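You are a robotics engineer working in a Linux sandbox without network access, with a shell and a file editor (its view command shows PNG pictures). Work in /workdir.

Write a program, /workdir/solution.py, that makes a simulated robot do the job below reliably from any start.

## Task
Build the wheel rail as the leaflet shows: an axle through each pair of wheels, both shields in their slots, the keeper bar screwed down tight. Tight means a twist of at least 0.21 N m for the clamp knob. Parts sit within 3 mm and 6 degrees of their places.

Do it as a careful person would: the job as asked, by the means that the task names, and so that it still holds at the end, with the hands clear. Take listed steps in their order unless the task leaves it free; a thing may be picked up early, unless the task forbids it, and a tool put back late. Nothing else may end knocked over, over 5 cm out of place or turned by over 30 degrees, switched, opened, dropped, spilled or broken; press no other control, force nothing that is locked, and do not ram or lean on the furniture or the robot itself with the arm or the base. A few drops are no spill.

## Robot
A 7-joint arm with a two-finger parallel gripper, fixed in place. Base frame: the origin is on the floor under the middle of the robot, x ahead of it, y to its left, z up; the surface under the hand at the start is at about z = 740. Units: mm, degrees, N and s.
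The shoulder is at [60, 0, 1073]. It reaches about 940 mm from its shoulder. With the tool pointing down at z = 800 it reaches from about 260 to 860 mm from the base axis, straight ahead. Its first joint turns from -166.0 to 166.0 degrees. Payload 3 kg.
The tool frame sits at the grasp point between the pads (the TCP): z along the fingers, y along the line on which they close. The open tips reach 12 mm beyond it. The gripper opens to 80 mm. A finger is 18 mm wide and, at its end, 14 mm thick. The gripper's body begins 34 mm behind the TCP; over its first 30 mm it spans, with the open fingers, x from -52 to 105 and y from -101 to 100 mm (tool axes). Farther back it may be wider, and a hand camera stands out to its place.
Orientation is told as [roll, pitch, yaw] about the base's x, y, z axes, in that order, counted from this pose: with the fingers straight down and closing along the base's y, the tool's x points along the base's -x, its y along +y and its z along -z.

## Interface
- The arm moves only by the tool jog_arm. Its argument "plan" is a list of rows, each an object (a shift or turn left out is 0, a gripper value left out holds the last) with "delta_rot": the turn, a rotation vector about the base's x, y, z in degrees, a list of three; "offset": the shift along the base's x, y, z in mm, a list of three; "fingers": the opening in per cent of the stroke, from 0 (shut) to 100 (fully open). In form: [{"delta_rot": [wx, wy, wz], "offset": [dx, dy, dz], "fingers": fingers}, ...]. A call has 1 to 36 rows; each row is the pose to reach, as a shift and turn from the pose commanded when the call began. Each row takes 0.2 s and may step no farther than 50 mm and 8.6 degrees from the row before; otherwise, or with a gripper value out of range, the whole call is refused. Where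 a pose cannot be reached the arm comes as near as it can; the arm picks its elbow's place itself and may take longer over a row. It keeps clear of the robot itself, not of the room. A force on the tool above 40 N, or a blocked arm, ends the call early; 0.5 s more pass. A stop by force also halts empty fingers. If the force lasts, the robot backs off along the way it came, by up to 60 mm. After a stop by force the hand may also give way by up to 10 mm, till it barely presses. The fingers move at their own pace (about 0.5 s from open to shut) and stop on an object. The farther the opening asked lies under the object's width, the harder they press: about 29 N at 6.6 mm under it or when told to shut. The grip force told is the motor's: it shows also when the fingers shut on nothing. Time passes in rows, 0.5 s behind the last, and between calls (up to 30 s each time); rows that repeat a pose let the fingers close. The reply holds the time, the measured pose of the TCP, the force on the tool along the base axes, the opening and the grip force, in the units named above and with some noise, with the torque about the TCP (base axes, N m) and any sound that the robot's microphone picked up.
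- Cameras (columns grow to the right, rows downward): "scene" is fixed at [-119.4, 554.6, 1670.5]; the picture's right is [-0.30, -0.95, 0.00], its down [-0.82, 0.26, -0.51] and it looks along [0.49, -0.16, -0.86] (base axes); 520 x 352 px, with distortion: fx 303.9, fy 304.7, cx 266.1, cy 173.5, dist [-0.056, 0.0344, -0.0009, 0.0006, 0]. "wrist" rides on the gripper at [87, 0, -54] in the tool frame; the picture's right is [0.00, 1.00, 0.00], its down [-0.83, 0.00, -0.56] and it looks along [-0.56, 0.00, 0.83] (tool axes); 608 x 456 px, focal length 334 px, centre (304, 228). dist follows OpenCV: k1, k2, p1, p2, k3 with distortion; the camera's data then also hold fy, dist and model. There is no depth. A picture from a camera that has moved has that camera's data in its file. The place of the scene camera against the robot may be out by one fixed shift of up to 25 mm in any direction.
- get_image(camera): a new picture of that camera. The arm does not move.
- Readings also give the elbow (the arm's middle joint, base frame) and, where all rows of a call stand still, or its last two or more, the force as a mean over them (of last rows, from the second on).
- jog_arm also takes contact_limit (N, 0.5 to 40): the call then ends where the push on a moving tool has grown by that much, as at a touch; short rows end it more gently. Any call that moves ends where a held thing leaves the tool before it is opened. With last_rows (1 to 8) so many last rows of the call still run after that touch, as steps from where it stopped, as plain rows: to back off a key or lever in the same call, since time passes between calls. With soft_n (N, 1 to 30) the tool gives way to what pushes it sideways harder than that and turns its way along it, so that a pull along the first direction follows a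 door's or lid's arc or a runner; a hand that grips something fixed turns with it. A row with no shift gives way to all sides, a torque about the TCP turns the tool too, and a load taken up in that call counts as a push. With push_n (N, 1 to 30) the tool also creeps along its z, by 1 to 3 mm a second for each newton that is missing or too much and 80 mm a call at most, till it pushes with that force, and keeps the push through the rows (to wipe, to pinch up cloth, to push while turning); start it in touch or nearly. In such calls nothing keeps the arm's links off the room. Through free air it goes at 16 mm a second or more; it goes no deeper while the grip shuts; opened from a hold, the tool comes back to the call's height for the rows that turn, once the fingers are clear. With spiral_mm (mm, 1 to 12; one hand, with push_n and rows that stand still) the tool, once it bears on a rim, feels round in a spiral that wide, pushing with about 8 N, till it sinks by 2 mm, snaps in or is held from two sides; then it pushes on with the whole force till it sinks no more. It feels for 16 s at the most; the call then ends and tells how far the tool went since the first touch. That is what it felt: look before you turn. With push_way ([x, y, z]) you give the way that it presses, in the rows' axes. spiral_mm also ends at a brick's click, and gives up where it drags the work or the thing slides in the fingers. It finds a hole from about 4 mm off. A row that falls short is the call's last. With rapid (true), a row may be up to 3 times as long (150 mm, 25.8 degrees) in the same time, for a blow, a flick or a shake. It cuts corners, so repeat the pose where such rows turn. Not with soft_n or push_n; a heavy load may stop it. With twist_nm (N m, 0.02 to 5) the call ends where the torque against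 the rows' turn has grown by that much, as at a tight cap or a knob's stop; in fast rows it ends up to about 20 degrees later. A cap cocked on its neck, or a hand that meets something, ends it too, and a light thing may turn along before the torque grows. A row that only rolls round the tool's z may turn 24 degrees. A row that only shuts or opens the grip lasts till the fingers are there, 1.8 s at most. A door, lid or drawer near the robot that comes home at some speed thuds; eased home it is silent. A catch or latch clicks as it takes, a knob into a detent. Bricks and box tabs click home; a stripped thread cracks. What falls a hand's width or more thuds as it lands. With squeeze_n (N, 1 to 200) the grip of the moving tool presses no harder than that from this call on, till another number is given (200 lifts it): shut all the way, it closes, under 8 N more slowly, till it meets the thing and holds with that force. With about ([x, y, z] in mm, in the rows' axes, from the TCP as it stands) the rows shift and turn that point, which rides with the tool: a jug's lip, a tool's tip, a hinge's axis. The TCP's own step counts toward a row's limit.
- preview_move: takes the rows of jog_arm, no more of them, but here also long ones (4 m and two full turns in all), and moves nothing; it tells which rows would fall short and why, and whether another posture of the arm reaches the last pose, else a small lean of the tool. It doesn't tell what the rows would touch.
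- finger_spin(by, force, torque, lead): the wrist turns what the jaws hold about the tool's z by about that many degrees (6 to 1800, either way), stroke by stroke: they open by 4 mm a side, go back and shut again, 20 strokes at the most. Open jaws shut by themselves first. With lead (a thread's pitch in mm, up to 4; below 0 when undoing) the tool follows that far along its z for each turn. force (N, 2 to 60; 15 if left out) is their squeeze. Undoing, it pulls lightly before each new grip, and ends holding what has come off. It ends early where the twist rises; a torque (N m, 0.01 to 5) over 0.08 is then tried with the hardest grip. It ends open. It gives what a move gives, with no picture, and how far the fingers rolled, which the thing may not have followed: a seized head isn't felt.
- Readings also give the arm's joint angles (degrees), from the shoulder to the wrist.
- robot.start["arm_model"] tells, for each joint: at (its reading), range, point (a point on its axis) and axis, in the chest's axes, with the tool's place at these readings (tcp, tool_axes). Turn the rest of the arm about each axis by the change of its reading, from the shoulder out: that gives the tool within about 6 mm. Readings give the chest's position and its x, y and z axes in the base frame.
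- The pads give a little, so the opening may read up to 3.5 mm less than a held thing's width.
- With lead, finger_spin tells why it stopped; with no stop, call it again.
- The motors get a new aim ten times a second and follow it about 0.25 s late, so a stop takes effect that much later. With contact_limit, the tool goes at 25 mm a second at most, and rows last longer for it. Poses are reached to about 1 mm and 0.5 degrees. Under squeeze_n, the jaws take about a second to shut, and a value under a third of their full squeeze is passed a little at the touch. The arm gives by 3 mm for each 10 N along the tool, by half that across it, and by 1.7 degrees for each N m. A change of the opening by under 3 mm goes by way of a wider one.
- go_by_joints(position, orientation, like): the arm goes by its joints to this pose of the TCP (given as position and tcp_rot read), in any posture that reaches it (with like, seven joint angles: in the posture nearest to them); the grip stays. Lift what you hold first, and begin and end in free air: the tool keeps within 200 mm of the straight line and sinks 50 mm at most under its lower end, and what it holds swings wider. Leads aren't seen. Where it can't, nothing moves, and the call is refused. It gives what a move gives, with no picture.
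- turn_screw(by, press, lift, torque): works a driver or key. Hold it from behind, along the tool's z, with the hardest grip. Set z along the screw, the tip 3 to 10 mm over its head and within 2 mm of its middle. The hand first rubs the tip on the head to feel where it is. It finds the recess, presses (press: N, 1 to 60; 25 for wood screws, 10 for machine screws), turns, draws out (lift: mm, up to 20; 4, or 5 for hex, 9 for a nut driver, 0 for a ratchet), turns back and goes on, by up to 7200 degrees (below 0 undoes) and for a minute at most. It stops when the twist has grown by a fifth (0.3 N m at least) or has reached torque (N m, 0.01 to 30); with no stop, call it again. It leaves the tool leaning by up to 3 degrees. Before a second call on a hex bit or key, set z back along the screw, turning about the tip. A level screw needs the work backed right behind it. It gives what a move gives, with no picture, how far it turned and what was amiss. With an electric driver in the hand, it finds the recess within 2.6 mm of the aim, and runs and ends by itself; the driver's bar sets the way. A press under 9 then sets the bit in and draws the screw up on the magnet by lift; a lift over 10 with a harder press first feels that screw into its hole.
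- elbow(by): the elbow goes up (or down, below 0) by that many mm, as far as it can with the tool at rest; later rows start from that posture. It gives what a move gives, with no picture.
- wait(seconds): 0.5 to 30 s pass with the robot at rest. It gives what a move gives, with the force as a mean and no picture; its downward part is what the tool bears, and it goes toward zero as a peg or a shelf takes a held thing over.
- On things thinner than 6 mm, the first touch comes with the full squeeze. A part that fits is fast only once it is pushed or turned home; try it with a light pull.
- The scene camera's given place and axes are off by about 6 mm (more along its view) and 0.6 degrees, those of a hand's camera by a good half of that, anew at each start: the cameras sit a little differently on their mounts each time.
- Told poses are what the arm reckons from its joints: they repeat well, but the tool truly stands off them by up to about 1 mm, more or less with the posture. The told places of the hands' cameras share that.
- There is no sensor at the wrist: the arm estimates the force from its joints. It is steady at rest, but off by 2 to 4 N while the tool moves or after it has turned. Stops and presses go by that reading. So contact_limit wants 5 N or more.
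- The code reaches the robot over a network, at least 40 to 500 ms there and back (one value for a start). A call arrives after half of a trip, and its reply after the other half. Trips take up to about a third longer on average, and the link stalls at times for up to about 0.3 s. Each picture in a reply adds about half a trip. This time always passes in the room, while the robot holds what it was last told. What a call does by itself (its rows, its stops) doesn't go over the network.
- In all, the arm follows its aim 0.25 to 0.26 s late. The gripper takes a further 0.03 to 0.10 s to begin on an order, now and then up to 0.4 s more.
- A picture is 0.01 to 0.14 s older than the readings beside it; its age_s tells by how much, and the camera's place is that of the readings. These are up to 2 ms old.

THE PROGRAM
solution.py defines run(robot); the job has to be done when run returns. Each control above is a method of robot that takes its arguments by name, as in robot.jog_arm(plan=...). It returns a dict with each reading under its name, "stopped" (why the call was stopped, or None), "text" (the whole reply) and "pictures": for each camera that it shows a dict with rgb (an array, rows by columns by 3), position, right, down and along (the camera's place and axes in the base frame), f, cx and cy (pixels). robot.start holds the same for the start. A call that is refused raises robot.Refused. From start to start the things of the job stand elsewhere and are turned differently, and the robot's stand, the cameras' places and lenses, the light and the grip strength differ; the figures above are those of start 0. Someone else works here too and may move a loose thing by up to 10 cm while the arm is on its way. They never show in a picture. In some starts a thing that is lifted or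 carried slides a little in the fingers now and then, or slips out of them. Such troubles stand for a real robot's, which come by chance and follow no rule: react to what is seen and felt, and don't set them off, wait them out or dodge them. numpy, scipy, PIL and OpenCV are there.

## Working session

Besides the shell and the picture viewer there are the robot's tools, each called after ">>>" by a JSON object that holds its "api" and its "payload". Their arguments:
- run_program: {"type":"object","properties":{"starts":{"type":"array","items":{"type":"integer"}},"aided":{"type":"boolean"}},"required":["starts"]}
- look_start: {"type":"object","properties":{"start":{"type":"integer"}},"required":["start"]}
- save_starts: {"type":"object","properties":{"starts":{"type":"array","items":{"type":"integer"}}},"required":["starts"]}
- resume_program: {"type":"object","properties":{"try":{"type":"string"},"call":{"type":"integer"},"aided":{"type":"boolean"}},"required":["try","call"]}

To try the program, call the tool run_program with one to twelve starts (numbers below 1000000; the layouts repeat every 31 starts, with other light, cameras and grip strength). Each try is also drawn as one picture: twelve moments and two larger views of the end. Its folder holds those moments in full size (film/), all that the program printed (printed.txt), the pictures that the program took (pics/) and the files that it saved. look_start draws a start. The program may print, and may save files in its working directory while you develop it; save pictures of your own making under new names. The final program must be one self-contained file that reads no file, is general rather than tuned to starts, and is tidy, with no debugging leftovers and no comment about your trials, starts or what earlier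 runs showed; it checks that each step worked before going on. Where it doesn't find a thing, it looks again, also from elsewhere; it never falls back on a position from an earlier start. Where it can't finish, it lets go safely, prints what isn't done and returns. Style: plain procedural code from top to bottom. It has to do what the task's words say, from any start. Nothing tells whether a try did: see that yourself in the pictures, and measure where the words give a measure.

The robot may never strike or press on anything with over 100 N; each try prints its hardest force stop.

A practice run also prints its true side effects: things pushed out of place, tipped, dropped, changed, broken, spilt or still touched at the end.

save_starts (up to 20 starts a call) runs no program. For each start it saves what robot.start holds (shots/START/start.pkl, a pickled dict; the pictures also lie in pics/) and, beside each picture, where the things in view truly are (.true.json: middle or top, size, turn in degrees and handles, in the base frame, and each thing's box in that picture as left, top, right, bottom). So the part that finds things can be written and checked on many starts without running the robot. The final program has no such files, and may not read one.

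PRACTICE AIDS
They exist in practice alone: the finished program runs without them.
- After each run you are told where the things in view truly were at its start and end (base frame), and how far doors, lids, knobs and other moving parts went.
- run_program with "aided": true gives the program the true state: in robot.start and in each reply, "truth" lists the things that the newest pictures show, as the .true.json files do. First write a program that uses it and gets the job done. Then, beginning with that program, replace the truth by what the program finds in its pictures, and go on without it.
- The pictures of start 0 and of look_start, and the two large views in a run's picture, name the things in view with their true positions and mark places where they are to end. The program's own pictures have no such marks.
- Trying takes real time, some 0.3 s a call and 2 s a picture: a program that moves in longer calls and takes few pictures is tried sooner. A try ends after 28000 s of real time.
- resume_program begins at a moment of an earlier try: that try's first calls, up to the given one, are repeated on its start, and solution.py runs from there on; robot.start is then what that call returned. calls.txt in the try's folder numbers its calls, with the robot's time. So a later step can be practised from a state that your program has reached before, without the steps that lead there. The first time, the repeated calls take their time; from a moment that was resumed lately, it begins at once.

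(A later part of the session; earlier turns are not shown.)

```bash
cd /workdir; ps aux | grep -c t_seek2; ps aux | grep t_seek2 | head; tail -1 /tmp/seekB.txt; echo; tail -1 /tmp/seekO.txt; wc -l solution.py /tmp/seekB.txt /tmp/seekO.txt
```

```text
2
agent    16305  0.0  0.0   4320  2644 ?        S    11:13   0:00 grep t_seek2
040_start126 120 axle 3 [ 575  378  793    0    0 -128] None

[0, 0, 0, 0, 0, 0, 0, 0, 1, 1, 0, 2, 10, 7, 0, 0, 0, 0, 1, 0, 0, -1, 0, 0, 1, 1, 0, -1, 45, -1, 1, 2, 0, 1, 0, 1, 1, 0, 2, 1, 0, 2, 6, 1, 0, 0, 2, 1, 0, 0, -1, 8, 0, 0, 4, 0, -1, 0, 0, 0, 15, 1, 6, 0, 0, 2, 0, 2, 0, 4, 0, 0, 0, 2, -1, 0, 0, 0, -1, 1, 1, 0, 0, 0, 0, 0, 0, 156, 64, 0, 0, 0, 0, 0, 1, 0, 0, 0, 0, 0, 0, 0, 0, 0, 0, -1, 0, 0, 0, 0, 0, 0, 0, 0, 0, 13, 1, 0, 0, 13, -1, -1, -1, 0, 0, 1, -1, 4, 1, 1, -1, 2] 5.1
 1868 solution.py
   19 /tmp/seekB.txt
   28 /tmp/seekO.txt
 1915 total
```

```bash
cd /workdir; for i in $(seq 1 55); do if ! pgrep -f "dev/t_seek2.py" >/dev/null; then break; fi; sleep 10; done; tail -1 /tmp/seekB.txt
```

```text
[0, 23, 0, 0, 0, 0, -1, 0, 1, 1, 0, 2, 10, 8, 0, 0, 0, 0, 1, 0, 0, -1, 0, 0, 1, 1, 0, -1, 45, -1, 1, 2, 0, 1, 0, 1, 1, 0, 28, 1, 0, 1, 6, 1, 0, 0, 2, 1, 0, 0, -1, 0, 0, 0, 4, 0, -1, 0, 0, 0, 15, 0, 3, 0, 0, 0, 1, 3, 0, 4, 0, 0, 0, 2, -1, 0, 0, 0, -1, 0, 1, 0, 0, 0, 0, 0, 0, 156, 64, 0, 0, 0, 0, 0, 1, 0, 0, 0, 0, 0, 0, 0, 0, 0, 0, -1, 0, 0, 0, 0, 0, 0, 0, 0, 0, 13, 1, 0, 0, 17, -1, -1, -1, 0, 0, 1, -1, 4, 1, 1, -1, 2] 5.7
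```

```bash
cd /workdir; sed -n 1,480p solution.py
```

```text
"""Builds the wheel rail: wheels, axles, shields, keeper bar and clamp knobs, in that order.

Every thing is a set of convex solids. They serve to measure it by its edges in the wrist
camera's pictures, to tell what hides what, and to keep the hand clear of it.
Units are mm, degrees and N; poses are 4 x 4 matrices.
"""
from contextlib import suppress
from itertools import combinations, islice, product

import cv2
import numpy as np
from numpy.linalg import inv, norm
from scipy.ndimage import map_coordinates, maximum_filter1d
from scipy.spatial import ConvexHull
from scipy.spatial.transform import Rotation

BENCH_Z = 740.0
BOARD_TOPS = {'frame': 12, 'wheel tray': 8, 'axle board': 8.3, 'shield tray': 5.2}
SIDES = (-1, 1)
ONE_COLOURED = ('axle', 'shield', 'keeper', 'knob')
UP = np.array([0.0, 0.0, 1.0])


# ---------------------------------------------------------------- poses

def pose(x=0.0, y=0.0, z=0.0, yaw=0.0, pitch=0.0, roll=0.0):
    m = np.eye(4)
    m[:3, :3] = Rotation.from_euler('xyz', [roll, pitch, yaw], degrees=True).as_matrix()
    m[:3, 3] = x, y, z
    return m


def turn(vector):
    return Rotation.from_rotvec(vector, degrees=True).as_matrix()


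def turn_between(a, b):
    """The rotation vector that takes pose a to pose b."""
    return Rotation.from_matrix(b[:3, :3] @ a[:3, :3].T).as_rotvec(degrees=True)


def moved(m, shift, rotation=(0, 0, 0)):
    """The pose shifted, and turned about its own origin."""
    out = m.copy()
    out[:3, :3] = turn(rotation) @ m[:3, :3]
    out[:3, 3] += shift
    return out


def apply(m, points):
    return np.asarray(points, float) @ m[:3, :3].T + m[:3, 3]


def heading(vector):
    return np.degrees(np.arctan2(vector[1], vector[0]))


def tilt(m):
    """The angle between the pose's z and the vertical."""
    return np.degrees(np.arccos(np.clip(m[2, 2], -1, 1)))


def wrap(angle, period=360):
    return (angle + period / 2) % period - period / 2


# ---------------------------------------------------------------- shapes

def grid(xs, ys, zs):
    """All combinations of the coordinates; two of each give a box."""
    return np.array(list(product(*map(np.atleast_1d, (xs, ys, zs)))), float)


def both(value):
    return -value, value


def lathe(axis, profile, centre=(0, 0, 0), count=24):
    """Rings about a coordinate axis, one for each (place on the axis, radius)."""
    a = np.arange(count) * 2 * np.pi / count
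    rings = np.vstack([np.c_[np.full(count, h), r * np.cos(a), r * np.sin(a)] for h, r in profile])
    return np.roll(rings, axis, axis=1) + centre


def border(xs, ys, z, step=45):
    """Points along the sides of a level rectangle."""
    along = [np.linspace(a, b, int((b - a) / step) + 2) for a, b in (xs, ys)]
    return np.vstack([grid(along[0], ys, z), grid(xs, along[1][1:-1], z)])


def depth_outside(shape, points):
    """How far each point lies outside the shape (below 0: inside)."""
    sides = points @ shape['planes'][:, :3].T + shape['planes'][:, 3]
    return np.maximum.reduceat(sides, shape['firsts'], axis=1).min(axis=1)


def make_shape(solids, marks=(), step=1.5):
    """Face planes and edge points of convex solids; marks are (colour, points) to know it by."""
    planes, edges = [], []
    for corners in solids:
        hull = ConvexHull(corners)
        planes.append(np.unique(hull.equations.round(5), axis=0))
        for face, k in product(range(len(hull.simplices)), range(3)):
            other = hull.neighbors[face, k]
            left, right = hull.equations[[face, other], :3]
            if other > face and left @ right < 0.9999:
                a, b = corners[hull.simplices[face, [k - 1, k - 2]]]
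                length = norm(b - a)
                count = max(1, int(length / step))
                points = a + np.outer((np.arange(count) + 0.5) / count, b - a)
                edges.append(np.c_[points, np.tile(np.r_[(b - a) / length, left, right], (count, 1))])
    corners = np.vstack(solids)
    shape = {'planes': np.vstack(planes), 'firsts': np.cumsum([0] + [len(p) for p in planes[:-1]]),
             'low': corners.min(axis=0), 'high': corners.max(axis=0), 'marks': marks}
    shape['box'] = grid(*zip(shape['low'], shape['high']))
    edges = np.vstack(edges).reshape(-1, 4, 3)
    point, _, left, right = edges.transpose(1, 0, 2)
    in_the_open = np.minimum(depth_outside(shape, point + 0.1 * left), depth_outside(shape, point + 0.1 * right))
    on_a_flat = depth_outside(shape, point + 0.3 * (left + right)) > 0
    shape['edges'] = edges[(in_the_open > 0) | ~on_a_flat & (depth_outside(shape, point) > -0.05)]
    return shape


def board_marks(xs, ys, z):
    inner, outer = np.array([8, -8]), np.array([-10, 10])
    return [('grey', border(xs + inner, ys + inner, z)), ('wood', border(xs + outer, ys + outer, z))]


STATIONS = (-96, -32, 32, 96)
STUD_X = 178


def frame_shape():
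    solids = [grid(both(195), both(61.5), (0, 12))]
    ends = [(-134, -134)] + [(x + s * 4.2, x + s * 5.3) for x in STATIONS for s in SIDES] + [(134, 134)]
    for ys in (both(8.9), (30.7, 38.4), (-38.4, -30.7)):
        solids.append(grid(both(134), ys, (12, 40.4)))
        for (low_a, top_a), (low_b, top_b) in zip(ends[::2], ends[1::2]):
            solids.append(np.vstack([grid((low_a, low_b), ys, 40.4), grid((top_a, top_b), ys, 49)]))
    post = (((134, 143.2), (42.8, 47.9)), ((134, 143.2), (53.25, 58.4)), ((143.2, 150.8), (42.8, 58.4)))
    solids += [grid(xs, ys, (12, 40.4)) * mirror for xs, ys in post for mirror in grid(SIDES, SIDES, 1)]
    for x in both(STUD_X):
        solids += [lathe(2, ((12, 11), (28.7, 11)), (x, 0, 0)), lathe(2, ((28.7, 2.9), (44.5, 2.9)), (x, 0, 0))]
    posts = grid((-147, -142, -137, 137, 142, 147), (-55, -46, 46, 55), 36)
    return make_shape(solids, board_marks(both(195), both(61.5), 12.1) + [('black', posts)])


def wheel_shape():
    rim = np.array([(4.9, 26.8), (6.2, 27.8), (7.5, 27.9), (8.8, 27.5), (9.7, 26.8), (10, 25.2)])
    solids = [lathe(1, rim * [s, 1], count=48) for s in SIDES] + [lathe(1, ((-4.9, 26.75), (4.9, 26.75)), count=48)]
    return make_shape(solids, [('yellow', lathe(1, ((-7.5, 28), (7.5, 28))))])


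WHEEL_SLOTS = grid(both(44), (-93, -31, 31, 93), 39.3)


def wheel_tray_shape():
    solids = [grid(both(85), both(120), (0, 8))]
    for slot, s in product(WHEEL_SLOTS * [1, 1, 0], SIDES):
        solids.append(grid(both(15), (10.7 * s, 14.7 * s), (8, 20)) + slot)
        solids.append(np.vstack([grid((3 * s, 21 * s), both(10), 8), grid(21 * s, both(10), 18.5)]) + slot)
    return make_shape(solids, board_marks(both(85), both(120), 8.1))


AXLE_SLOTS = grid((-66, -22, 22, 66), 0, 26.3)


def axle_shape():
    return make_shape([lathe(0, ((-46, 2.2), (-42, 4), (42, 4), (46, 2.2)))],
                      [('shiny', grid(np.linspace(-42, 42, 8), 0, 0))], step=0.8)


def axle_board_shape():
    solids = [grid(both(90), (-170, 70), (0, 8.3))] + [grid(both(85), (26 * s, 34 * s), (8.3, 22.4)) for s in SIDES]
    for x, mirror in product(AXLE_SLOTS[:, 0], grid(SIDES, SIDES, 1)):
        solids.append(grid((4.5, 8.3), (26, 34), (22.4, 27)) * mirror + [x, 0, 0])
    return make_shape(solids, board_marks(both(90), (-170, 70), 8.4) + [
        ('plain', grid((-65, 0, 65), (-145, -80), 8.4))])


SHIELD_SLOTS = grid(0, both(21), 28.3)


def shield_shape():
    return make_shape([grid(both(141.7), both(1.9), both(23))],
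                      [('green', grid(np.linspace(-136, 136, 18), 0, (-10, 6, 22)))])


def shield_tray_shape():
    solids = [grid(both(200), (-35, 81), (0, 5.2))]
    for y, mirror in product(SHIELD_SLOTS[:, 1], grid(SIDES, SIDES, 1)):
        solids.append(grid((90, 109.5), (2.6, 9.6), (5.2, 21.2)) * mirror + [0, y, 0])
    return make_shape(solids, board_marks(both(200), (-35, 81), 5.3))


def keeper_shape():
    solids = [grid(both(144), both(7.7), (21.8, 37.7))]
    for s in SIDES:
        solids += [grid((136 * s, 146.5 * s), both(7.7), (0, 30)), grid((146.5 * s, 192 * s), both(10.9), (0, 4.5)),
                   lathe(2, ((3, 3.7), (4.65, 3.7)), (STUD_X * s, 0, 0))]
    inside = np.vstack([grid(np.linspace(-140, 140, 15), both(3), 35), grid((-187, -163, 163, 187), both(6), 2.5)])
    return make_shape(solids, [('red', inside)])


def knob_shape():
    outline = ((14.6, 0.4), (13.9, 1.9), (10.2, 5.6))
    lobe = np.vstack([grid(x, both(y), (10.4, 23.1)) for x, y in outline])
    solids = [apply(pose(yaw=yaw), lobe) for yaw in range(0, 360, 60)]
    solids += [lathe(2, ((10.4, 12.1), (23.1, 12.1))), lathe(2, ((0, 7.8), (10.4, 7.8)))]
    return make_shape(solids, [('orange', lathe(2, ((12, 4), (20, 9.5)), count=6))], step=0.8)


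def leaflet_shape():
    """The leaflet on its stand, from the middle of its lower edge."""
    along = np.linspace(-208, 208, 12)
    return make_shape([np.vstack([grid(both(216), 0, (0, 4)), grid(both(216), 180, (0, 272))])], [
        ('grey', grid(along, 8, 16)), ('grey', grid(along, 56, 88)),
        ('wood', grid(along, -8, 0)), ('wood', grid(both(226), (0, 10, 20), 0))], step=4)


SHAPES = {
    'frame': frame_shape(), 'wheel': wheel_shape(), 'wheel tray': wheel_tray_shape(), 'axle': axle_shape(),
    'axle board': axle_board_shape(), 'shield': shield_shape(), 'shield tray': shield_tray_shape(),
    'keeper': keeper_shape(), 'knob': knob_shape(), 'leaflet': leaflet_shape(),
    'finger': make_shape([grid(both(9), (0, 14), (-8, 11.7)),
                          np.vstack([grid(both(9), (0, 14.5), -8), grid(both(10.5), (0, 26), (-26, -34))])], step=3),
    'open pads': make_shape([grid(both(8.8), ys, (-6.2, 8.75)) * [1, s, 1]
                             for ys in ((40.1, 49.3), (49.32, 54.2)) for s in SIDES]),
    'hand': make_shape([np.vstack([grid(both(18), both(98), -36), grid(both(26), both(102), -50),
                                   grid(both(33), both(102), -100)]),
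                        np.vstack([grid((0, 88), both(30), -48), grid((0, 125), both(30), (-80, -100))]),
                        grid((-52, 0), both(40), (-100, -45)), lathe(2, ((-290, 60), (-100, 60)), count=8)], step=8),
}


# ---------------------------------------------------------------- what is known

STATE = {}
THINGS = []
TOOL = {'id': -1, 'kind': 'tool', 'pose': np.eye(4), 'on': None, 'lost': False}


def add_thing(kind, place, on=None):
    """Notes a thing; with `on`, its pose counts from that thing and rides with it."""
    THINGS.append({'id': len(THINGS), 'kind': kind, 'pose': place, 'on': on, 'lost': on is None,
                   'fallen': False, 'placed': False, 'least share': 0.3, 'shoves': 0, 'strokes': 0})
    return THINGS[-1]


def where(thing):
    return where(thing['on']) @ thing['pose'] if thing['on'] else thing['pose']


def set_place(thing, place, on):
    thing['on'], thing['pose'] = on, inv(where(on)) @ place if on else place


def lose(thing):
    """Notes that the thing is not where it was; a part may then lie in any way."""
    thing.update({'lost': True, 'fallen': thing['kind'] in RACKS, 'placed': False})


def things(*kinds):
    return [thing for thing in THINGS if thing['kind'] in kinds]


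def the(kind):
    return things(kind)[0]


def known(thing):
    return not thing['lost'] and (thing['on'] is None or known(thing['on']))


def bodies(among=THINGS, without=()):
    return [(SHAPES[t['kind']], where(t)) for t in among if t not in without and known(t)]


def finger_bodies(tool, opening):
    return [(SHAPES['finger'], tool @ pose(yaw=yaw) @ pose(y=opening / 2)) for yaw in (0, 180)]


# ---------------------------------------------------------------- pictures

WOOD_CHROMA = np.array([0.18, -0.22])
EDGE_MIN = 3.5


def make_view(picture, tool, opening):
    rgb = picture['rgb'].astype(np.float32)
    return {'rgb': rgb, 'tones': 16 * np.sqrt(cv2.GaussianBlur(rgb, (0, 0), 0.6) + 10), 'tool': tool,
            'fingers': finger_bodies(tool, opening), 'f': picture['f'],
            'centre': np.array([picture['cx'], picture['cy']]) - 0.5}


def camera(view):
    return view['tool'] @ STATE['mount']


def project(view, points):
    """Pixels of the points, and which of them lie in the picture."""
    local = apply(inv(camera(view)), points)
    pixels = view['centre'] + view['f'] * local[:, :2] / np.maximum(local[:, 2:], 1)
    size = view['rgb'].shape[1::-1]
    return pixels, (local[:, 2] > 10) & (pixels > 3).all(axis=1) & (pixels < np.subtract(size, 4)).all(axis=1)


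def hidden(points, eye, obstacles, grown=-0.1):
    """Which points have an obstacle, grown by so much, between them and the eye."""
    out = np.zeros(len(points), bool)
    for shape, place in obstacles:
        to_local = inv(place)
        start, end = apply(to_local, points), apply(to_local, eye)
        ray = end - start + 1e-9
        a, b = (shape['low'] - grown - start) / ray, (shape['high'] + grown - start) / ray
        near = ~out & (np.minimum(a, b).max(axis=1).clip(0) < np.maximum(a, b).min(axis=1))
        if near.any():
            normals, offsets = shape['planes'][:, :3], shape['planes'][:, 3] - grown
            at_start, at_end = start[near] @ normals.T + offsets, normals @ end + offsets
            crossing = at_start / (at_start - at_end + 1e-9)
            enter = np.where(at_start > 0, np.where(at_end > 0, 2, crossing), 0)
            leave = np.where((at_start <= 0) & (at_end > 0), crossing, 1)
            out[near] = (np.maximum.reduceat(enter, shape['firsts'], axis=1)
                         < np.minimum.reduceat(leave, shape['firsts'], axis=1)).any(axis=1)
    return out


def in_sight(view, points, obstacles):
    seen = project(view, points)[1]
    eye = camera(view)[:3, 3]
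    seen[seen] = ~hidden(points[seen], eye, view['fingers'], 0.6)
    seen[seen] = ~hidden(points[seen], eye, obstacles)
    return seen


def chroma(view):
    """Log red and log blue against green, and log green."""
    logs = np.log(cv2.GaussianBlur(view['rgb'], (0, 0), 0.7) + 8)
    return np.dstack([logs[..., 0] - logs[..., 1], logs[..., 2] - logs[..., 1], logs[..., 1]])


def balance_colours(views):
    """Takes the bench's wood, the commonest warm colour, as the reference for all colours."""
    pixels = np.vstack([chroma(view)[::4, ::4].reshape(-1, 3) for view in views])
    wood = np.median(pixels[pixels[:, 0] - pixels[:, 1] > 0.3], axis=0)
    for _ in range(3):
        wood = np.median(pixels[norm(pixels[:, :2] - wood[:2], axis=1) < 0.12], axis=0)
    STATE['cast'] = wood - np.r_[WOOD_CHROMA, 0]


def colours(view):
    if 'colours' not in view:
        red, blue, light = (chroma(view) - STATE['cast']).transpose(2, 0, 1)
        grey = np.hypot(red + 0.01, blue - 0.025) < 0.1
        contrast = cv2.morphologyEx(light, cv2.MORPH_GRADIENT, np.ones((7, 7)))
        streaks = sum(cv2.morphologyEx(light, way, np.ones((9, 9))) for way in (cv2.MORPH_TOPHAT, cv2.MORPH_BLACKHAT))
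        view['colours'] = {
            'wood': np.hypot(red - WOOD_CHROMA[0], blue - WOOD_CHROMA[1]) < 0.11,
            'grey': grey & (light > -0.8), 'black': (light < -0.7) & (np.hypot(red, blue) < 0.2),
            'plain': grey & (contrast < 0.12),
            'shiny': (cv2.blur(streaks, (5, 5)) > 0.13) & (np.hypot(red, blue) < 0.22),
            'yellow': (blue < -0.25) & (red < -0.25 * blue), 'green': (red < -0.065) & (blue < -0.3 * red),
            'orange': (red > 0.36) & (blue < -0.4 * red), 'red': (red > 0.3) & (blue > -0.3 * red),
            'brass': (red > 0.1) & (blue < -0.4) & (blue < -1.7 * red)}
    return view['colours']


def coloured(view, colour, points):
    column, row = project(view, points)[0].round().astype(int).T
    return colours(view)[colour][row, column]


def colour_share(thing, views):
    """The share of a thing's marks in sight that show its colour."""
    hits, obstacles = [], bodies(without=[thing] if thing['kind'] in ONE_COLOURED else [])
    for view, (colour, marks) in product(views, SHAPES[thing['kind']]['marks']):
        points = apply(where(thing), marks)
        hits += list(coloured(view, colour, points[in_sight(view, points, obstacles)]))
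    return np.mean(hits) if len(hits) > 2 else 0.0


# ---------------------------------------------------------------- finding things roughly

CELL = 4
CELL_XS, CELL_YS = np.arange(-400, 1100, CELL), np.arange(-1000, 1050, CELL)


def uncovered(view, covers):
    """1 in the pixels that neither the fingers nor the covers take up, else 0."""
    free = np.ones(view['rgb'].shape[:2], np.float32)
    for shape, place in view['fingers'] + covers:
        points = apply(place, shape['edges'][:, 0])
        pixels, inside = project(view, points[apply(inv(camera(view)), points)[:, 2] > 10])
        if inside.any():
            outline = cv2.convexHull(pixels.astype(np.int32))
            cv2.fillConvexPoly(free, outline, 0)
            cv2.polylines(free, [outline], True, 0, 7)
    return free


def cells_to_pixels(view, z):
    lens = np.array([[view['f'], 0, view['centre'][0]], [0, view['f'], view['centre'][1]], [0, 0, 1]])
    cells = np.array([[0, CELL, CELL_XS[0]], [CELL, 0, CELL_YS[0]], [0, 0, z], [0, 0, 1]])
    return lens @ inv(camera(view))[:3] @ cells


def plan_map(views, frees, colour, z, doubt=0.1):
    """Seen from above: how far the views agree that the colour lies at that height."""
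    total, count = 0.3 * doubt, doubt
    for view, free in zip(views, frees):
        layers = cv2.warpPerspective(np.dstack([colours(view)[colour] * free, free]), cells_to_pixels(view, z),
                                     (len(CELL_YS), len(CELL_XS)), flags=cv2.INTER_LINEAR | cv2.WARP_INVERSE_MAP)
        total, count = total + layers[..., 0], count + layers[..., 1]
    return total / np.maximum(count, 3 * doubt)


def likely_places(marks, views, covers, z, yaws, count=3):
    """The level poses at height z at which the views best show the marks, with their scores."""
    margin = 300 // CELL
    rows, columns = len(CELL_XS), len(CELL_YS)
    frees = [uncovered(view, covers) for view in views]
    maps = {(colour, h): np.pad((plan_map(views, frees, colour, z + h) * 100).astype(np.int16), margin)
            for colour, points in marks for h in set(points[:, 2])}
    best, best_yaw = np.zeros((rows, columns), np.int16), np.zeros((rows, columns))
    for yaw in yaws:
        score = np.zeros_like(best)
        for colour, points in marks:
            cells = (apply(pose(yaw=yaw), points)[:, :2] / CELL).round().astype(int) + margin
            for (i, j), h in zip(cells, points[:, 2]):
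                score += maps[colour, h][i:i + rows, j:j + columns]
        best_yaw[score > best] = yaw
        best = np.maximum(best, score)
    places = []
    for _ in range(count):
        i, j = np.unravel_index(best.argmax(), best.shape)
        score = best[i, j] / 100 / sum(len(points) for _, points in marks)
        places.append((score, pose(CELL_XS[i], CELL_YS[j], z, best_yaw[i, j])))
        cv2.circle(best, (int(j), int(i)), 24 // CELL, 0, -1)
    return places


def work_area():
    """1 in the cells that were bare wood at the start or lie by a board."""
    area = cv2.erode(STATE['wood'], np.ones((3, 3)), borderValue=0)
    for shape, place in bodies(things(*BOARD_TOPS)):
        corners = apply(place, grid(*zip(shape['low'] - 50, shape['high'] + 50)))
        cells = (corners[:, 1::-1] - [CELL_YS[0], CELL_XS[0]]) / CELL
        cv2.fillConvexPoly(area, cv2.convexHull(cells.astype(np.int32)), 1)
    return area


def unexplained(view, kind):
    """1 in the pixels where no other thing could be taken for a part of that kind, else 0."""
    drawings = [(shape, place @ pose(0, 26, 39)) for shape, place in bodies(things('leaflet'))]
    free = uncovered(view, bodies(things(kind)) + drawings)
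    if kind == 'axle':
        free *= cv2.warpPerspective(work_area(), cells_to_pixels(view, STATE['bench']), free.shape[::-1])
        free *= ~colours(view)['red']
        for thing in filter(known, THINGS):
            for column, row in visible_edges(thing, view)[1].round().astype(int).tolist():
                cv2.circle(free, (column, row), 4, 0, -1)
    return free


def likely_poses(kind, views, avoid=(), count=11):
    """The poses, however turned, at which the views best show a part's colour, with their scores.
    They are bred from random poses, away from the places to avoid; the last few lie well apart from the rest."""
    chance = np.random.default_rng(0)
    colour, edges = SHAPES[kind]['marks'][0][0], SHAPES[kind]['edges']
    edges = chance.permutation(edges[edges[:, 0, 2] > 10] if kind == 'knob' else edges)[:90]
    marks, halo = (edges[:, 0] + out * (edges[:, 2] + edges[:, 3]) for out in (-1.3 if kind == 'axle' else -0.6, 4))
    frees = [unexplained(view, kind) for view in views]
    corner = np.array([CELL_XS[0], CELL_YS[0], STATE['bench'] - 2])
    volume = np.dstack([plan_map(views, frees, colour, corner[2] + z, 1) for z in range(0, 120, CELL)])
    cells = np.argwhere(volume > 0.4)
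    for place in avoid:
        cells = cells[norm((corner + CELL * cells - place[:3, 3])[:, :2], axis=1) > 70]
    if not len(cells):
        return []
    weights = volume[tuple(cells.T)].astype(float) ** 10
```

```bash
cd /workdir; sed -n 480,950p solution.py
```

```text
    weights = volume[tuple(cells.T)].astype(float) ** 10
    angles = np.c_[chance.uniform(-180, 180, 20000), chance.laplace(0, 12, 20000), chance.uniform(-180, 180, 20000)]
    tries = np.c_[corner + CELL * chance.choice(cells, 20000, p=weights / weights.sum()), angles]
    tries[:, :3] -= Rotation.from_euler('xyz', angles, degrees=True).apply(chance.choice(marks, 20000))

    def score(numbers, points):
        turns = Rotation.from_euler('xyz', numbers[:, 3:], degrees=True).as_matrix()
        points = (turns @ points.T + (numbers[:, :3] - corner)[..., None]) / CELL
        return map_coordinates(volume, points.transpose(1, 0, 2), order=1).mean(axis=1)

    def merit(numbers):
        return score(numbers, marks) - 0.35 * score(numbers, halo) - (kind == 'axle') * abs(numbers[:, 4]) / 250

    tries = tries[np.argsort(-merit(tries))[:400]]
    sizes = norm([marks[:, [1, 2]], marks[:, [0, 2]], marks[:, [0, 1]]], axis=2).max(axis=1)
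    for step in np.geomspace(8, 0.7, 16):
        brood = tries + chance.normal(0, step, (16, *tries.shape)) * np.r_[0.6, 0.6, 0.6, np.degrees(1 / sizes)]
        brood[0] = tries
        scores = merit(brood.reshape(-1, 6)).reshape(16, -1)
        tries = brood[scores.argmax(axis=0), np.arange(len(tries))]
    poses = []
    for k in np.argsort(-scores.max(axis=0)):
        place = pose(*tries[k, :3], *tries[k, :2:-1])
        apart = [np.percentile(depth_outside(SHAPES[kind], apply(inv(other) @ place, marks)),
                               100 if len(poses) < 8 else 20) for _, other in poses]
        if len(poses) < count and min(apart, default=np.inf) > 5:
            poses.append((score(tries[[k]], marks)[0], place))
    return poses


# ---------------------------------------------------------------- measuring things by their edges

def visible_edges(thing, view):
    """Points on the edges and outlines that the view shows, with their pixels and normals."""
    place, edges = where(thing), SHAPES[thing['kind']]['edges']
    to_eye = apply(inv(place), camera(view)[:3, 3]) - edges[:, 0]
    left, right = ((edges[:, side] * to_eye).sum(axis=1) > 0 for side in (2, 3))
    sharp = (edges[:, 2] * edges[:, 3]).sum(axis=1) < 0.7
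    edges = edges[(left != right) | sharp & left]
    points = apply(place, edges[:, 0])
    pixels = project(view, points)[0]
    along = project(view, apply(place, edges[:, 0] + 0.1 * edges[:, 1]))[0] - pixels
    along /= norm(along, axis=1, keepdims=True) + 1e-12
    spacing = np.where(abs(along) > 0.7, 4, 2)
    keep = np.unique(np.c_[pixels // spacing, spacing], axis=0, return_index=True)[1]
    keep = keep[in_sight(view, points[keep], bodies())]
    return points[keep], pixels[keep], along[keep, ::-1] * [1, -1]


def edge_profiles(view, pixels, normals, reach):
    """The strength of edges across each pixel, in half pixels from -reach to reach."""
    steps = np.arange(-2 * reach - 1, 2 * reach + 2) / 2
    tones = 0
    for aside in (-1.5, 0, 1.5):
        at = (pixels + normals[:, ::-1] * [aside, -aside])[:, None] + normals[:, None] * steps[:, None]
        tones = tones + cv2.remap(view['tones'], at.astype(np.float32), None, cv2.INTER_CUBIC,
                                  borderMode=cv2.BORDER_REPLICATE) / 3
    return norm(tones[:, 2:] - tones[:, :-2], axis=2)


def nearest_edges(profiles):
    """For each profile: the offset in pixels of its clearest edge, and whether there is one."""
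    before, here, after = profiles[:, :-2], profiles[:, 1:-1], profiles[:, 2:]
    offsets = (np.arange(here.shape[1]) - here.shape[1] // 2) / 2
    peaks = (here >= before) & (here > after) & (here > EDGE_MIN)
    best = np.arange(len(here)), (peaks * np.sqrt(here) / (1 + (offsets / offsets[-1]) ** 2)).argmax(axis=1)
    curve = np.minimum(before[best] - 2 * here[best] + after[best], -1e-6)
    return offsets[best[1]] + 0.25 * (before[best] - after[best]) / curve * peaks[best], peaks[best]


def edge_evidence(thing, views, axes, reach):
    """Edge profiles, and how each edge shifts with the thing (6 columns) and with the camera (6 more)."""
    profiles, slopes = [np.zeros((0, 4 * reach + 1))], [np.zeros((0, 12))]
    for view in views:
        points, pixels, normals = visible_edges(thing, view)
        if len(points):
            eye = camera(view)
            local = apply(inv(eye), points)
            pull = np.c_[normals, -(normals * local[:, :2]).sum(axis=1) / local[:, 2]] * view['f'] / local[:, 2:]
            world = pull @ eye[:3, :3].T
            lever = np.radians(np.cross(points - where(thing)[:3, 3], world))
            in_tool = -world @ view['tool'][:3, :3]
            tool_lever = np.radians(np.cross(apply(inv(view['tool']), points), in_tool))
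            slopes.append(np.c_[world @ axes, lever @ axes, in_tool, tool_lever])
            profiles.append(edge_profiles(view, pixels, normals, reach))
    return np.vstack(profiles), np.vstack(slopes)


def best_guess(profiles, slopes, spread):
    """Tries many small changes of pose and returns the one that lays most edges on edges."""
    chance = np.random.default_rng(0)
    some = chance.permutation(len(slopes))[:400]
    strength, slopes = profiles[some] / (profiles[some] + 2 * EDGE_MIN), slopes[some]
    middle, best = strength.shape[1] // 2, np.zeros(len(spread))
    for scale in (1, 0.4, 0.15):
        width = 1 + 2 * int(0.25 * scale * np.median(norm(slopes * spread, axis=1)))
        blurred = cv2.blur(maximum_filter1d(strength, width, axis=1), (width, 1))
        tries = (best + chance.uniform(-scale, scale, (1500, len(spread))) * spread).clip(-spread, spread)
        tries[0] = best
        columns = (2 * tries @ slopes.T + middle).round().astype(int).clip(0, 2 * middle)
        scores = blurred[np.arange(len(slopes)), columns].mean(axis=1)
        best = tries[(scores - 0.004 * ((tries / spread) ** 2).sum(axis=1)).argmax()]
    return best


def fit(thing, views, spread, axes=np.eye(3), mount_spread=(1e-4,) * 6):
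    """Moves the thing, by about the spread at most (3 shifts, 3 turns), till its edges lie on those
    in the views, and with a mount spread the camera too. Returns the share of its edges found;
    edges that run a rare way count more."""
    spread, total = np.r_[spread, mount_spread], np.zeros(12)
    share = 0.0
    for reach in (30, 4, 3, 2, 2):
        profiles, slopes = edge_evidence(thing, views, axes, reach)
        if len(slopes) < 12:
            return 0.0
        if reach > 4:
            change = best_guess(profiles, slopes, spread)
        else:
            offsets, found = nearest_edges(profiles)
            change, prior = np.zeros(12), (3 / spread) ** 2
            for _ in range(5):
                weighted = slopes.T * found / (1 + ((offsets - slopes @ change) * 4 / reach) ** 2)
                change = np.linalg.solve(weighted @ slopes + np.diag(prior), weighted @ offsets - prior * total)
            telling = slopes[:, :3] ** 2
            share = np.average(found & (abs(offsets - slopes @ change) < 0.8),
                               weights=1 + telling @ (1 / (telling.mean(axis=0) + 0.05 * telling.mean())))
        total += change
        set_place(thing, moved(where(thing), axes @ change[:3], axes @ change[3:6]), thing['on'])
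        STATE['mount'] = moved(np.eye(4), change[6:9], change[9:]) @ STATE['mount']
    return share


def best_fit(thing, starts, views, spread, axes):
    """Fits the thing from each starting pose and keeps the best fit, the first unless another is clearly better."""
    fits = []
    for thing['pose'] in starts:
        fits.append((fit(thing, views, spread, axes) * (0.84 if fits else 1), thing['pose']))
    share, thing['pose'] = max(fits, key=lambda result: result[0])
    return share


def level(shift, yaw, height=0.01, tilt=0.001):
    """The spread for a thing that stands on something level."""
    return shift, shift, height, tilt, tilt, yaw


# ---------------------------------------------------------------- where the hand can be

DOWN = np.diag([-1.0, 1.0, -1.0, 1.0])
SHOULDER = np.array([60.0, 0.0, 1073.0])
UPPER_ARM, FOREARM = 326.6, 392.8
WRIST_RANGE = (-105, 195)
CARRY_Z = 882


class Trouble(Exception):
    """A step did not go as it should."""


class Blocked(Trouble):
    """A part cannot be had for now."""


def tool_pose(radius, bearing, z, roll, lean_x, lean_y):
    """The tool's pose from its place, roll and lean, counted round the shoulder."""
    upright = pose(radius, 0, z, roll) @ DOWN
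    return pose(*SHOULDER[:2], yaw=bearing) @ moved(upright, 0, (lean_x, lean_y, 0))


def tool_numbers(tool):
    """The reverse of tool_pose."""
    bearing = heading(tool[:3, 3] - SHOULDER)
    local = inv(pose(*SHOULDER[:2], yaw=bearing)) @ tool @ DOWN
    axis = np.cross(UP, local[:3, 2])
    lean = axis / (norm(axis) + 1e-12) * np.degrees(np.arctan2(norm(axis), local[2, 2]))
    middle = np.mean(WRIST_RANGE)
    roll = middle + wrap(heading(turn(-lean) @ local[:3, 0]) - middle)
    return np.array([local[0, 3], bearing, local[2, 3], roll, lean[0], lean[1]])


def distance_out(place):
    return norm((place[:3, 3] - SHOULDER)[:2])


def within_reach(tool):
    """Whether the arm's length and its last two joints allow the pose, with the elbow up."""
    axis = tool[:3, 2]
    last_joint = tool[:3, 3] - 207 * axis - SHOULDER
    across = last_joint - last_joint @ axis * axis
    wrist = last_joint - 88 * across / norm(across)
    stretch, out = norm(wrist), norm(wrist[:2])
    if not (218 < stretch < 714 and norm(last_joint[:2]) > 230):
        return False
    at_wrist = np.degrees(np.arccos((FOREARM ** 2 + stretch ** 2 - UPPER_ARM ** 2) / (2 * FOREARM * stretch)))
    forearm = pose(yaw=heading(wrist), pitch=at_wrist + 12 - heading((out, wrist[2])))[:3, 0]
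    bend = heading((forearm @ axis, forearm @ across / norm(across)))
    missed = any(norm((goal - tool)[:3, 3]) < 60 and norm(turn_between(goal, tool)) < 15 for goal in STATE['missed'])
    roll_left = np.ptp(WRIST_RANGE) / 2 - abs(tool_numbers(tool)[3] - np.mean(WRIST_RANGE))
    return bend > -25 and roll_left > max(0, -1.5 * bend) and not missed


def held():
    return [thing for thing in THINGS if thing['on'] is TOOL]


def too_near(body, other, margin):
    for (shape, place), (other_shape, other_place) in ((body, other), (other, body)):
        points = apply(inv(other_place) @ place, shape['edges'][:, 0])
        points = points[((points > other_shape['low'] - margin) & (points < other_shape['high'] + margin)).all(axis=1)]
        if len(points) and depth_outside(other_shape, points).min() < margin:
            return True
    return False


def bounds(body):
    shape, place = body
    corners = apply(place, shape['box'])
    return corners.min(axis=0), corners.max(axis=0)


def lowest_point(movers):
    return min(apply(place, shape['edges'][:, 0])[:, 2].min() for shape, place in movers)


def all_clear(movers, without, margin):
    """Whether the bodies keep the margin from all known things but those left out."""
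    boxes = [bounds(mover) for mover in movers]
    for body in bodies(without=without):
        low, high = bounds(body)
        for mover, (mover_low, mover_high) in zip(movers, boxes):
            if (mover_low < high + margin).all() and (low < mover_high + margin).all():
                if too_near(mover, body, margin):
                    return False
    return True


def floor_under(place):
    """The height of the bench, or of the board on it, under the place."""
    spot = np.array([[*place[:2, 3], STATE['bench'] + 1]])
    return STATE['bench'] + max([0] + [top for kind, top in BOARD_TOPS.items() if known(the(kind))
                                       and depth_outside(SHAPES[kind], apply(inv(where(the(kind))), spot)) < 0])


def over_bench(tool, margin=15):
    """Whether the hand and the wrist keep inside the bench's ends, where a wall may stand."""
    local = inv(STATE['bench middle']) @ tool
    hand = abs(apply(local, SHAPES['hand']['edges'][:, 0])[:, 0]).max()
    wrist = abs(apply(local, (0, 0, -230))[0]) + 115
    return max(hand, wrist) + margin < STATE['bench size'][0] / 2


def hand_fits(tool, opening, without=(), margin=0.3):
    hand = finger_bodies(tool, opening) + [(SHAPES['hand'], tool)]
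    return (within_reach(tool) and over_bench(tool) and lowest_point(hand) > STATE['bench']
            and all_clear(hand, held() + list(without), margin))


# ---------------------------------------------------------------- moving

def note(reply):
    roll, pitch, yaw = reply['tcp_rot']
    TOOL['pose'] = pose(*reply['position'], yaw, pitch, roll) @ DOWN
    STATE['reply'], STATE['opening'] = reply, reply['opening']


def follow(path, openings=None, **options):
    """Runs through the poses, one a row. Returns False where a touch that was asked for ends it."""
    openings = openings or [None] * len(path)
    for first in range(0, len(path), 36):
        rows = []
        for goal, opening in zip(path[first:first + 36], openings[first:]):
            rows.append({'offset': (goal - STATE['aim'])[:3, 3].tolist(),
                         'delta_rot': turn_between(STATE['aim'], goal).tolist()})
            if opening is not None:
                rows[-1]['fingers'] = min(100.0, opening / 0.8)
        note(STATE['robot'].jog_arm(plan=rows, **options))
        stopped = STATE['reply']['stopped']
        if stopped and 'left the tool' in stopped:
            note(STATE['robot'].wait(seconds=0.5))
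            STATE['aim'] = TOOL['pose']
            if not held():
                return follow(path[first:], openings[first:], **options)
        reached = TOOL['pose']
        miss, miss_turn = (reached - goal)[:3, 3], turn_between(goal, reached)
        astray = goal is not STATE['aim'] and (norm(miss) > 6 or norm(miss_turn) > 4)
        drift = 0 if 'contact_limit' in options else 0.3
        STATE['aim'] = reached if stopped or astray and drift else moved(goal, drift * miss, drift * miss_turn)
        for part in held():
            if STATE['opening'] < part['width'] / 3:
                set_place(part, where(part), None)
                lose(part)
                raise Trouble(f"the {part['kind']} has slipped out of the fingers")
        if stopped or astray:
            if 'contact_limit' in options:
                return False
            STATE['mishaps'] += 1
            STATE['missed'] += [] if stopped else [goal]
            raise Blocked(f"a move fell short ({stopped or 'out of reach'})")
    return True


def line(start, goal, step):
    shift, rotation = (goal - start)[:3, 3], turn_between(start, goal)
    count = int(max(norm(shift) / step, norm(rotation) / 7.5)) + 1
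    return [moved(start, shift * k / count, rotation * k / count) for k in range(1, count + 1)]


def move(goal, step=30):
    follow(line(STATE['aim'], goal, step) + [goal])


def feel(goal, force=7, step=4):
    """Goes slowly to the goal. Returns False where the tool meets something first."""
    return follow(line(STATE['aim'], goal, step), contact_limit=force)


def set_fingers(opening, **options):
    follow([STATE['aim']] * 2, [opening] * 2, **options)


def raised(tool, z=CARRY_Z):
    return moved(tool, UP * max(0, z - tool[2, 3]))


def straighten_arm():
    """Brings the elbow back over the arm where it has wandered aside."""
    if abs(STATE['reply']['joint angles'][2]) > 40:
        move(raised(STATE['aim'], 950))
        reply, (_, bearing, _, roll, _, _) = STATE['reply'], tool_numbers(TOOL['pose'])
        with suppress(STATE['robot'].Refused):
            note(STATE['robot'].go_by_joints(position=reply['position'], orientation=reply['tcp_rot'],
                                             like=[bearing, 0, 0, 130, 0, 40, -roll]))
            STATE['aim'] = TOOL['pose']


def arc(start, end, drawn_in):
    """Poses a row apart on a way round the shoulder, drawn in by so much at its middle."""
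    a, b = tool_numbers(start), tool_numbers(end)
    wound = -STATE['reply']['joint angles'][6]
    a[3] = wound + wrap(a[3] - wound)
    count = int(max(abs(b - a)[3] / 16, drawn_in / 20)) + 1
    while True:
        way = [tool_pose(*(a + (b - a) * t - [drawn_in * np.sin(np.pi * t), 0, 0, 0, 0, 0]))
               for t in np.linspace(0, 1, count + 1)]
        longest = max(max(norm((q - p)[:3, 3]) / 45, norm(turn_between(p, q)) / 8) for p, q in zip(way, way[1:]))
        if longest < 1:
            return way
        count = int(count * longest) + 1


def travel(goal, opening=None):
    """Goes up, round the shoulder and down to the goal, drawing in to pass what stands in the way."""
    if not held() and STATE['reply']['grip_force'] > 5 and STATE['opening'] > 2:
        set_fingers(STATE['opening'] + 6)
    straighten_arm()
    start, end = raised(STATE['aim']), raised(goal)
    ways = []
    for drawn_in in (0, 60, 130, 220):
        way = arc(start, end, drawn_in)
        ways.append((sum(not hand_fits(step, 80, margin=10) for step in way[2:-2]) / len(way), way))
        if not ways[-1][0]:
            break
    way = min(ways, key=lambda choice: choice[0])[1]
    path = line(STATE['aim'], start, 30) + way[1:] + line(end, goal, 30) + [goal]
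    rising = len(line(STATE['aim'], start, 30))
    follow(path, [None] * rising + [None if held() else opening] * (len(path) - rising))


def approach(goal, opening):
    """Goes straight to a goal close by, else from above."""
    close_by = norm((goal - STATE['aim'])[:3, 3]) < 45 and norm(turn_between(STATE['aim'], goal)) < 45
    if close_by and STATE['reply']['grip_force'] < 5:
        move(goal)
    else:
        travel(moved(goal, UP * 22), opening)
        if not feel(goal, 9):
            raise Trouble('the fingers met something on the way down')


def snap():
    """A new view from the wrist camera."""
    picture = STATE['robot'].get_image(camera='wrist')['pictures']['wrist']
    tool = TOOL['pose'].copy()
    tool[:3, :3] = camera_axes(picture) @ STATE['told mount'][:3, :3].T
    return make_view(picture, tool, STATE['opening'])


def camera_axes(picture):
    return Rotation.from_matrix(np.array([picture['right'], picture['down'], picture['along']]).T).as_matrix()


def viewpoints(place, across, height):
    """The tool's poses for a picture of the place that the arm can take, those from straight above first."""
    bearing = heading(place[:3, 3] - SHOULDER)
    for aside, (pitch, back) in product((0, 20, -20, 35, -35), (
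            (26, 0), (26, -60), (15, 50), (0, 120), (-15, 200), (26, 90), (35, -110), (0, 220), (-15, 300))):
        eye = pose(*place[:2, 3], STATE['bench'], bearing, roll=aside) @ pose(-back, 0, height, across, pitch) @ DOWN
        tool = eye @ pose(*-STATE['mount'][:3, 3])
        if hand_fits(tool, 80, margin=8):
            yield tool


def look_from(tool):
    if tool is None:
        raise Blocked('a place to look at is out of reach')
    travel(tool, 80)
    return snap()


def look_down_on(thing, height=255):
    """A picture from above, with a long thing's length across it."""
    place = where(thing)
    across = wrap(heading(place[:3, 0]) + 90 - heading(place[:3, 3] - SHOULDER), 180)
    return look_from(next(viewpoints(place, across * (thing['kind'] in ('frame', 'shield', 'keeper')), height), None))


def look_around(place):
    """Pictures of the place from three points that lie well out of line, and else as near to it as may be."""
    def merit(tools):
        eyes = np.array([(tool @ STATE['mount'] - place)[:3, 3] * [1, 1, 0] for tool in tools])
        sides = eyes - np.roll(eyes, 1, axis=0)
        out_of_line = norm(np.cross(sides[0], sides[1])) / norm(sides, axis=1).max()
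        return min(out_of_line, 105) - norm(eyes) / 6

    tools = list(viewpoints(place, 0, 270))
    tools = max(combinations(tools, 3), key=merit, default=tools)
    return [look_from(tool) for tool in sorted(tools, key=lambda tool: tool_numbers(tool)[1])]

# ---------------------------------------------------------------- finding everything

# Stops from which to look over the bench: distance, bearing and sideways lean.
SURVEYS = (((450, 0, 0), (630, -32, -12), (630, -12, 0), (630, 12, 0), (630, 34, 12)),
           ((640, 55, 8), (660, 28, 0), (560, 0, 0), (660, -25, 0), (560, -42, -10), (430, -40, -8), (430, 50, 8)))
OUT_OF_SIGHT = pose(z=5000)
# The turn after which a thing looks the same again, where that is not half a turn.
YAW_SPANS = {'axle board': 360, 'shield tray': 360, 'knob': 1}
# For each part: the rack on which it can stand ready, and its slots there.
RACKS = {'wheel': ('wheel tray', [pose(*slot) for slot in WHEEL_SLOTS]),
         'axle': ('axle board', [pose(*slot, yaw=90) for slot in AXLE_SLOTS]),
         'shield': ('shield tray', [pose(*slot) for slot in SHIELD_SLOTS]),
         'keeper': ('shield tray', [pose(0, y, 5.2) for y in (65, 20, -18)]),
         'knob': ('shield tray', [pose(x, 55, 5.2) for x in (-140, 0, 140)])}
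# How a part can rest on something flat: upright, or on one of its sides.
LIES = pose(), pose(roll=90), pose(pitch=90)
# Places on the frame where a fallen part comes to rest and is hard to make out.
NOOKS = {'axle': [pose(x, y, 53, yaw=90) for x in (-64, 0, 64) for y in (-20, 0, 20)]}
# Changes of pose that leave most of a part's outline where it was.
LOOK_ALIKES = {'knob': [pose(yaw=20), pose(yaw=-20)], 'axle': [pose(x) for x in (3, -3, 6, -6)],
               'shield': [pose(x) for x in (6, -6, 12, -12, 18, -18, 24, -24)]}
# How far a part may be from its seat, along the seat's axes, and yet be in it or on its way in.
PLAY = {'wheel': (4, 5, 4), 'axle': (60, 3, 3), 'shield': (3, 3, 3), 'keeper': (3, 3, 3), 'knob': (3, 3, 8)}


def begin(robot):
    THINGS.clear()
    note(robot.start)
    wrist, scene = (robot.start['pictures'][name] for name in ('wrist', 'scene'))
    eye = pose(*wrist['position'])
    eye[:3, :3] = camera_axes(wrist)
    mount = inv(TOOL['pose']) @ eye
    spot = np.add(scene['position'], np.multiply(scene['along'], (BENCH_Z - scene['position'][2]) / scene['along'][2]))
    STATE.update({'robot': robot, 'aim': TOOL['pose'], 'told mount': mount, 'mount': mount,
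                  'bench': BENCH_Z, 'bench middle': pose(*spot), 'bench size': (np.inf, np.inf),
                  'bearing': heading(spot - SHOULDER), 'mishaps': 0, 'missed': []})


def survey(stops):
    views = []
    for radius, bearing, lean in stops:
        tool = tool_pose(radius, STATE['bearing'] + bearing, 1100, 0, lean, 20)
        if over_bench(tool):
```

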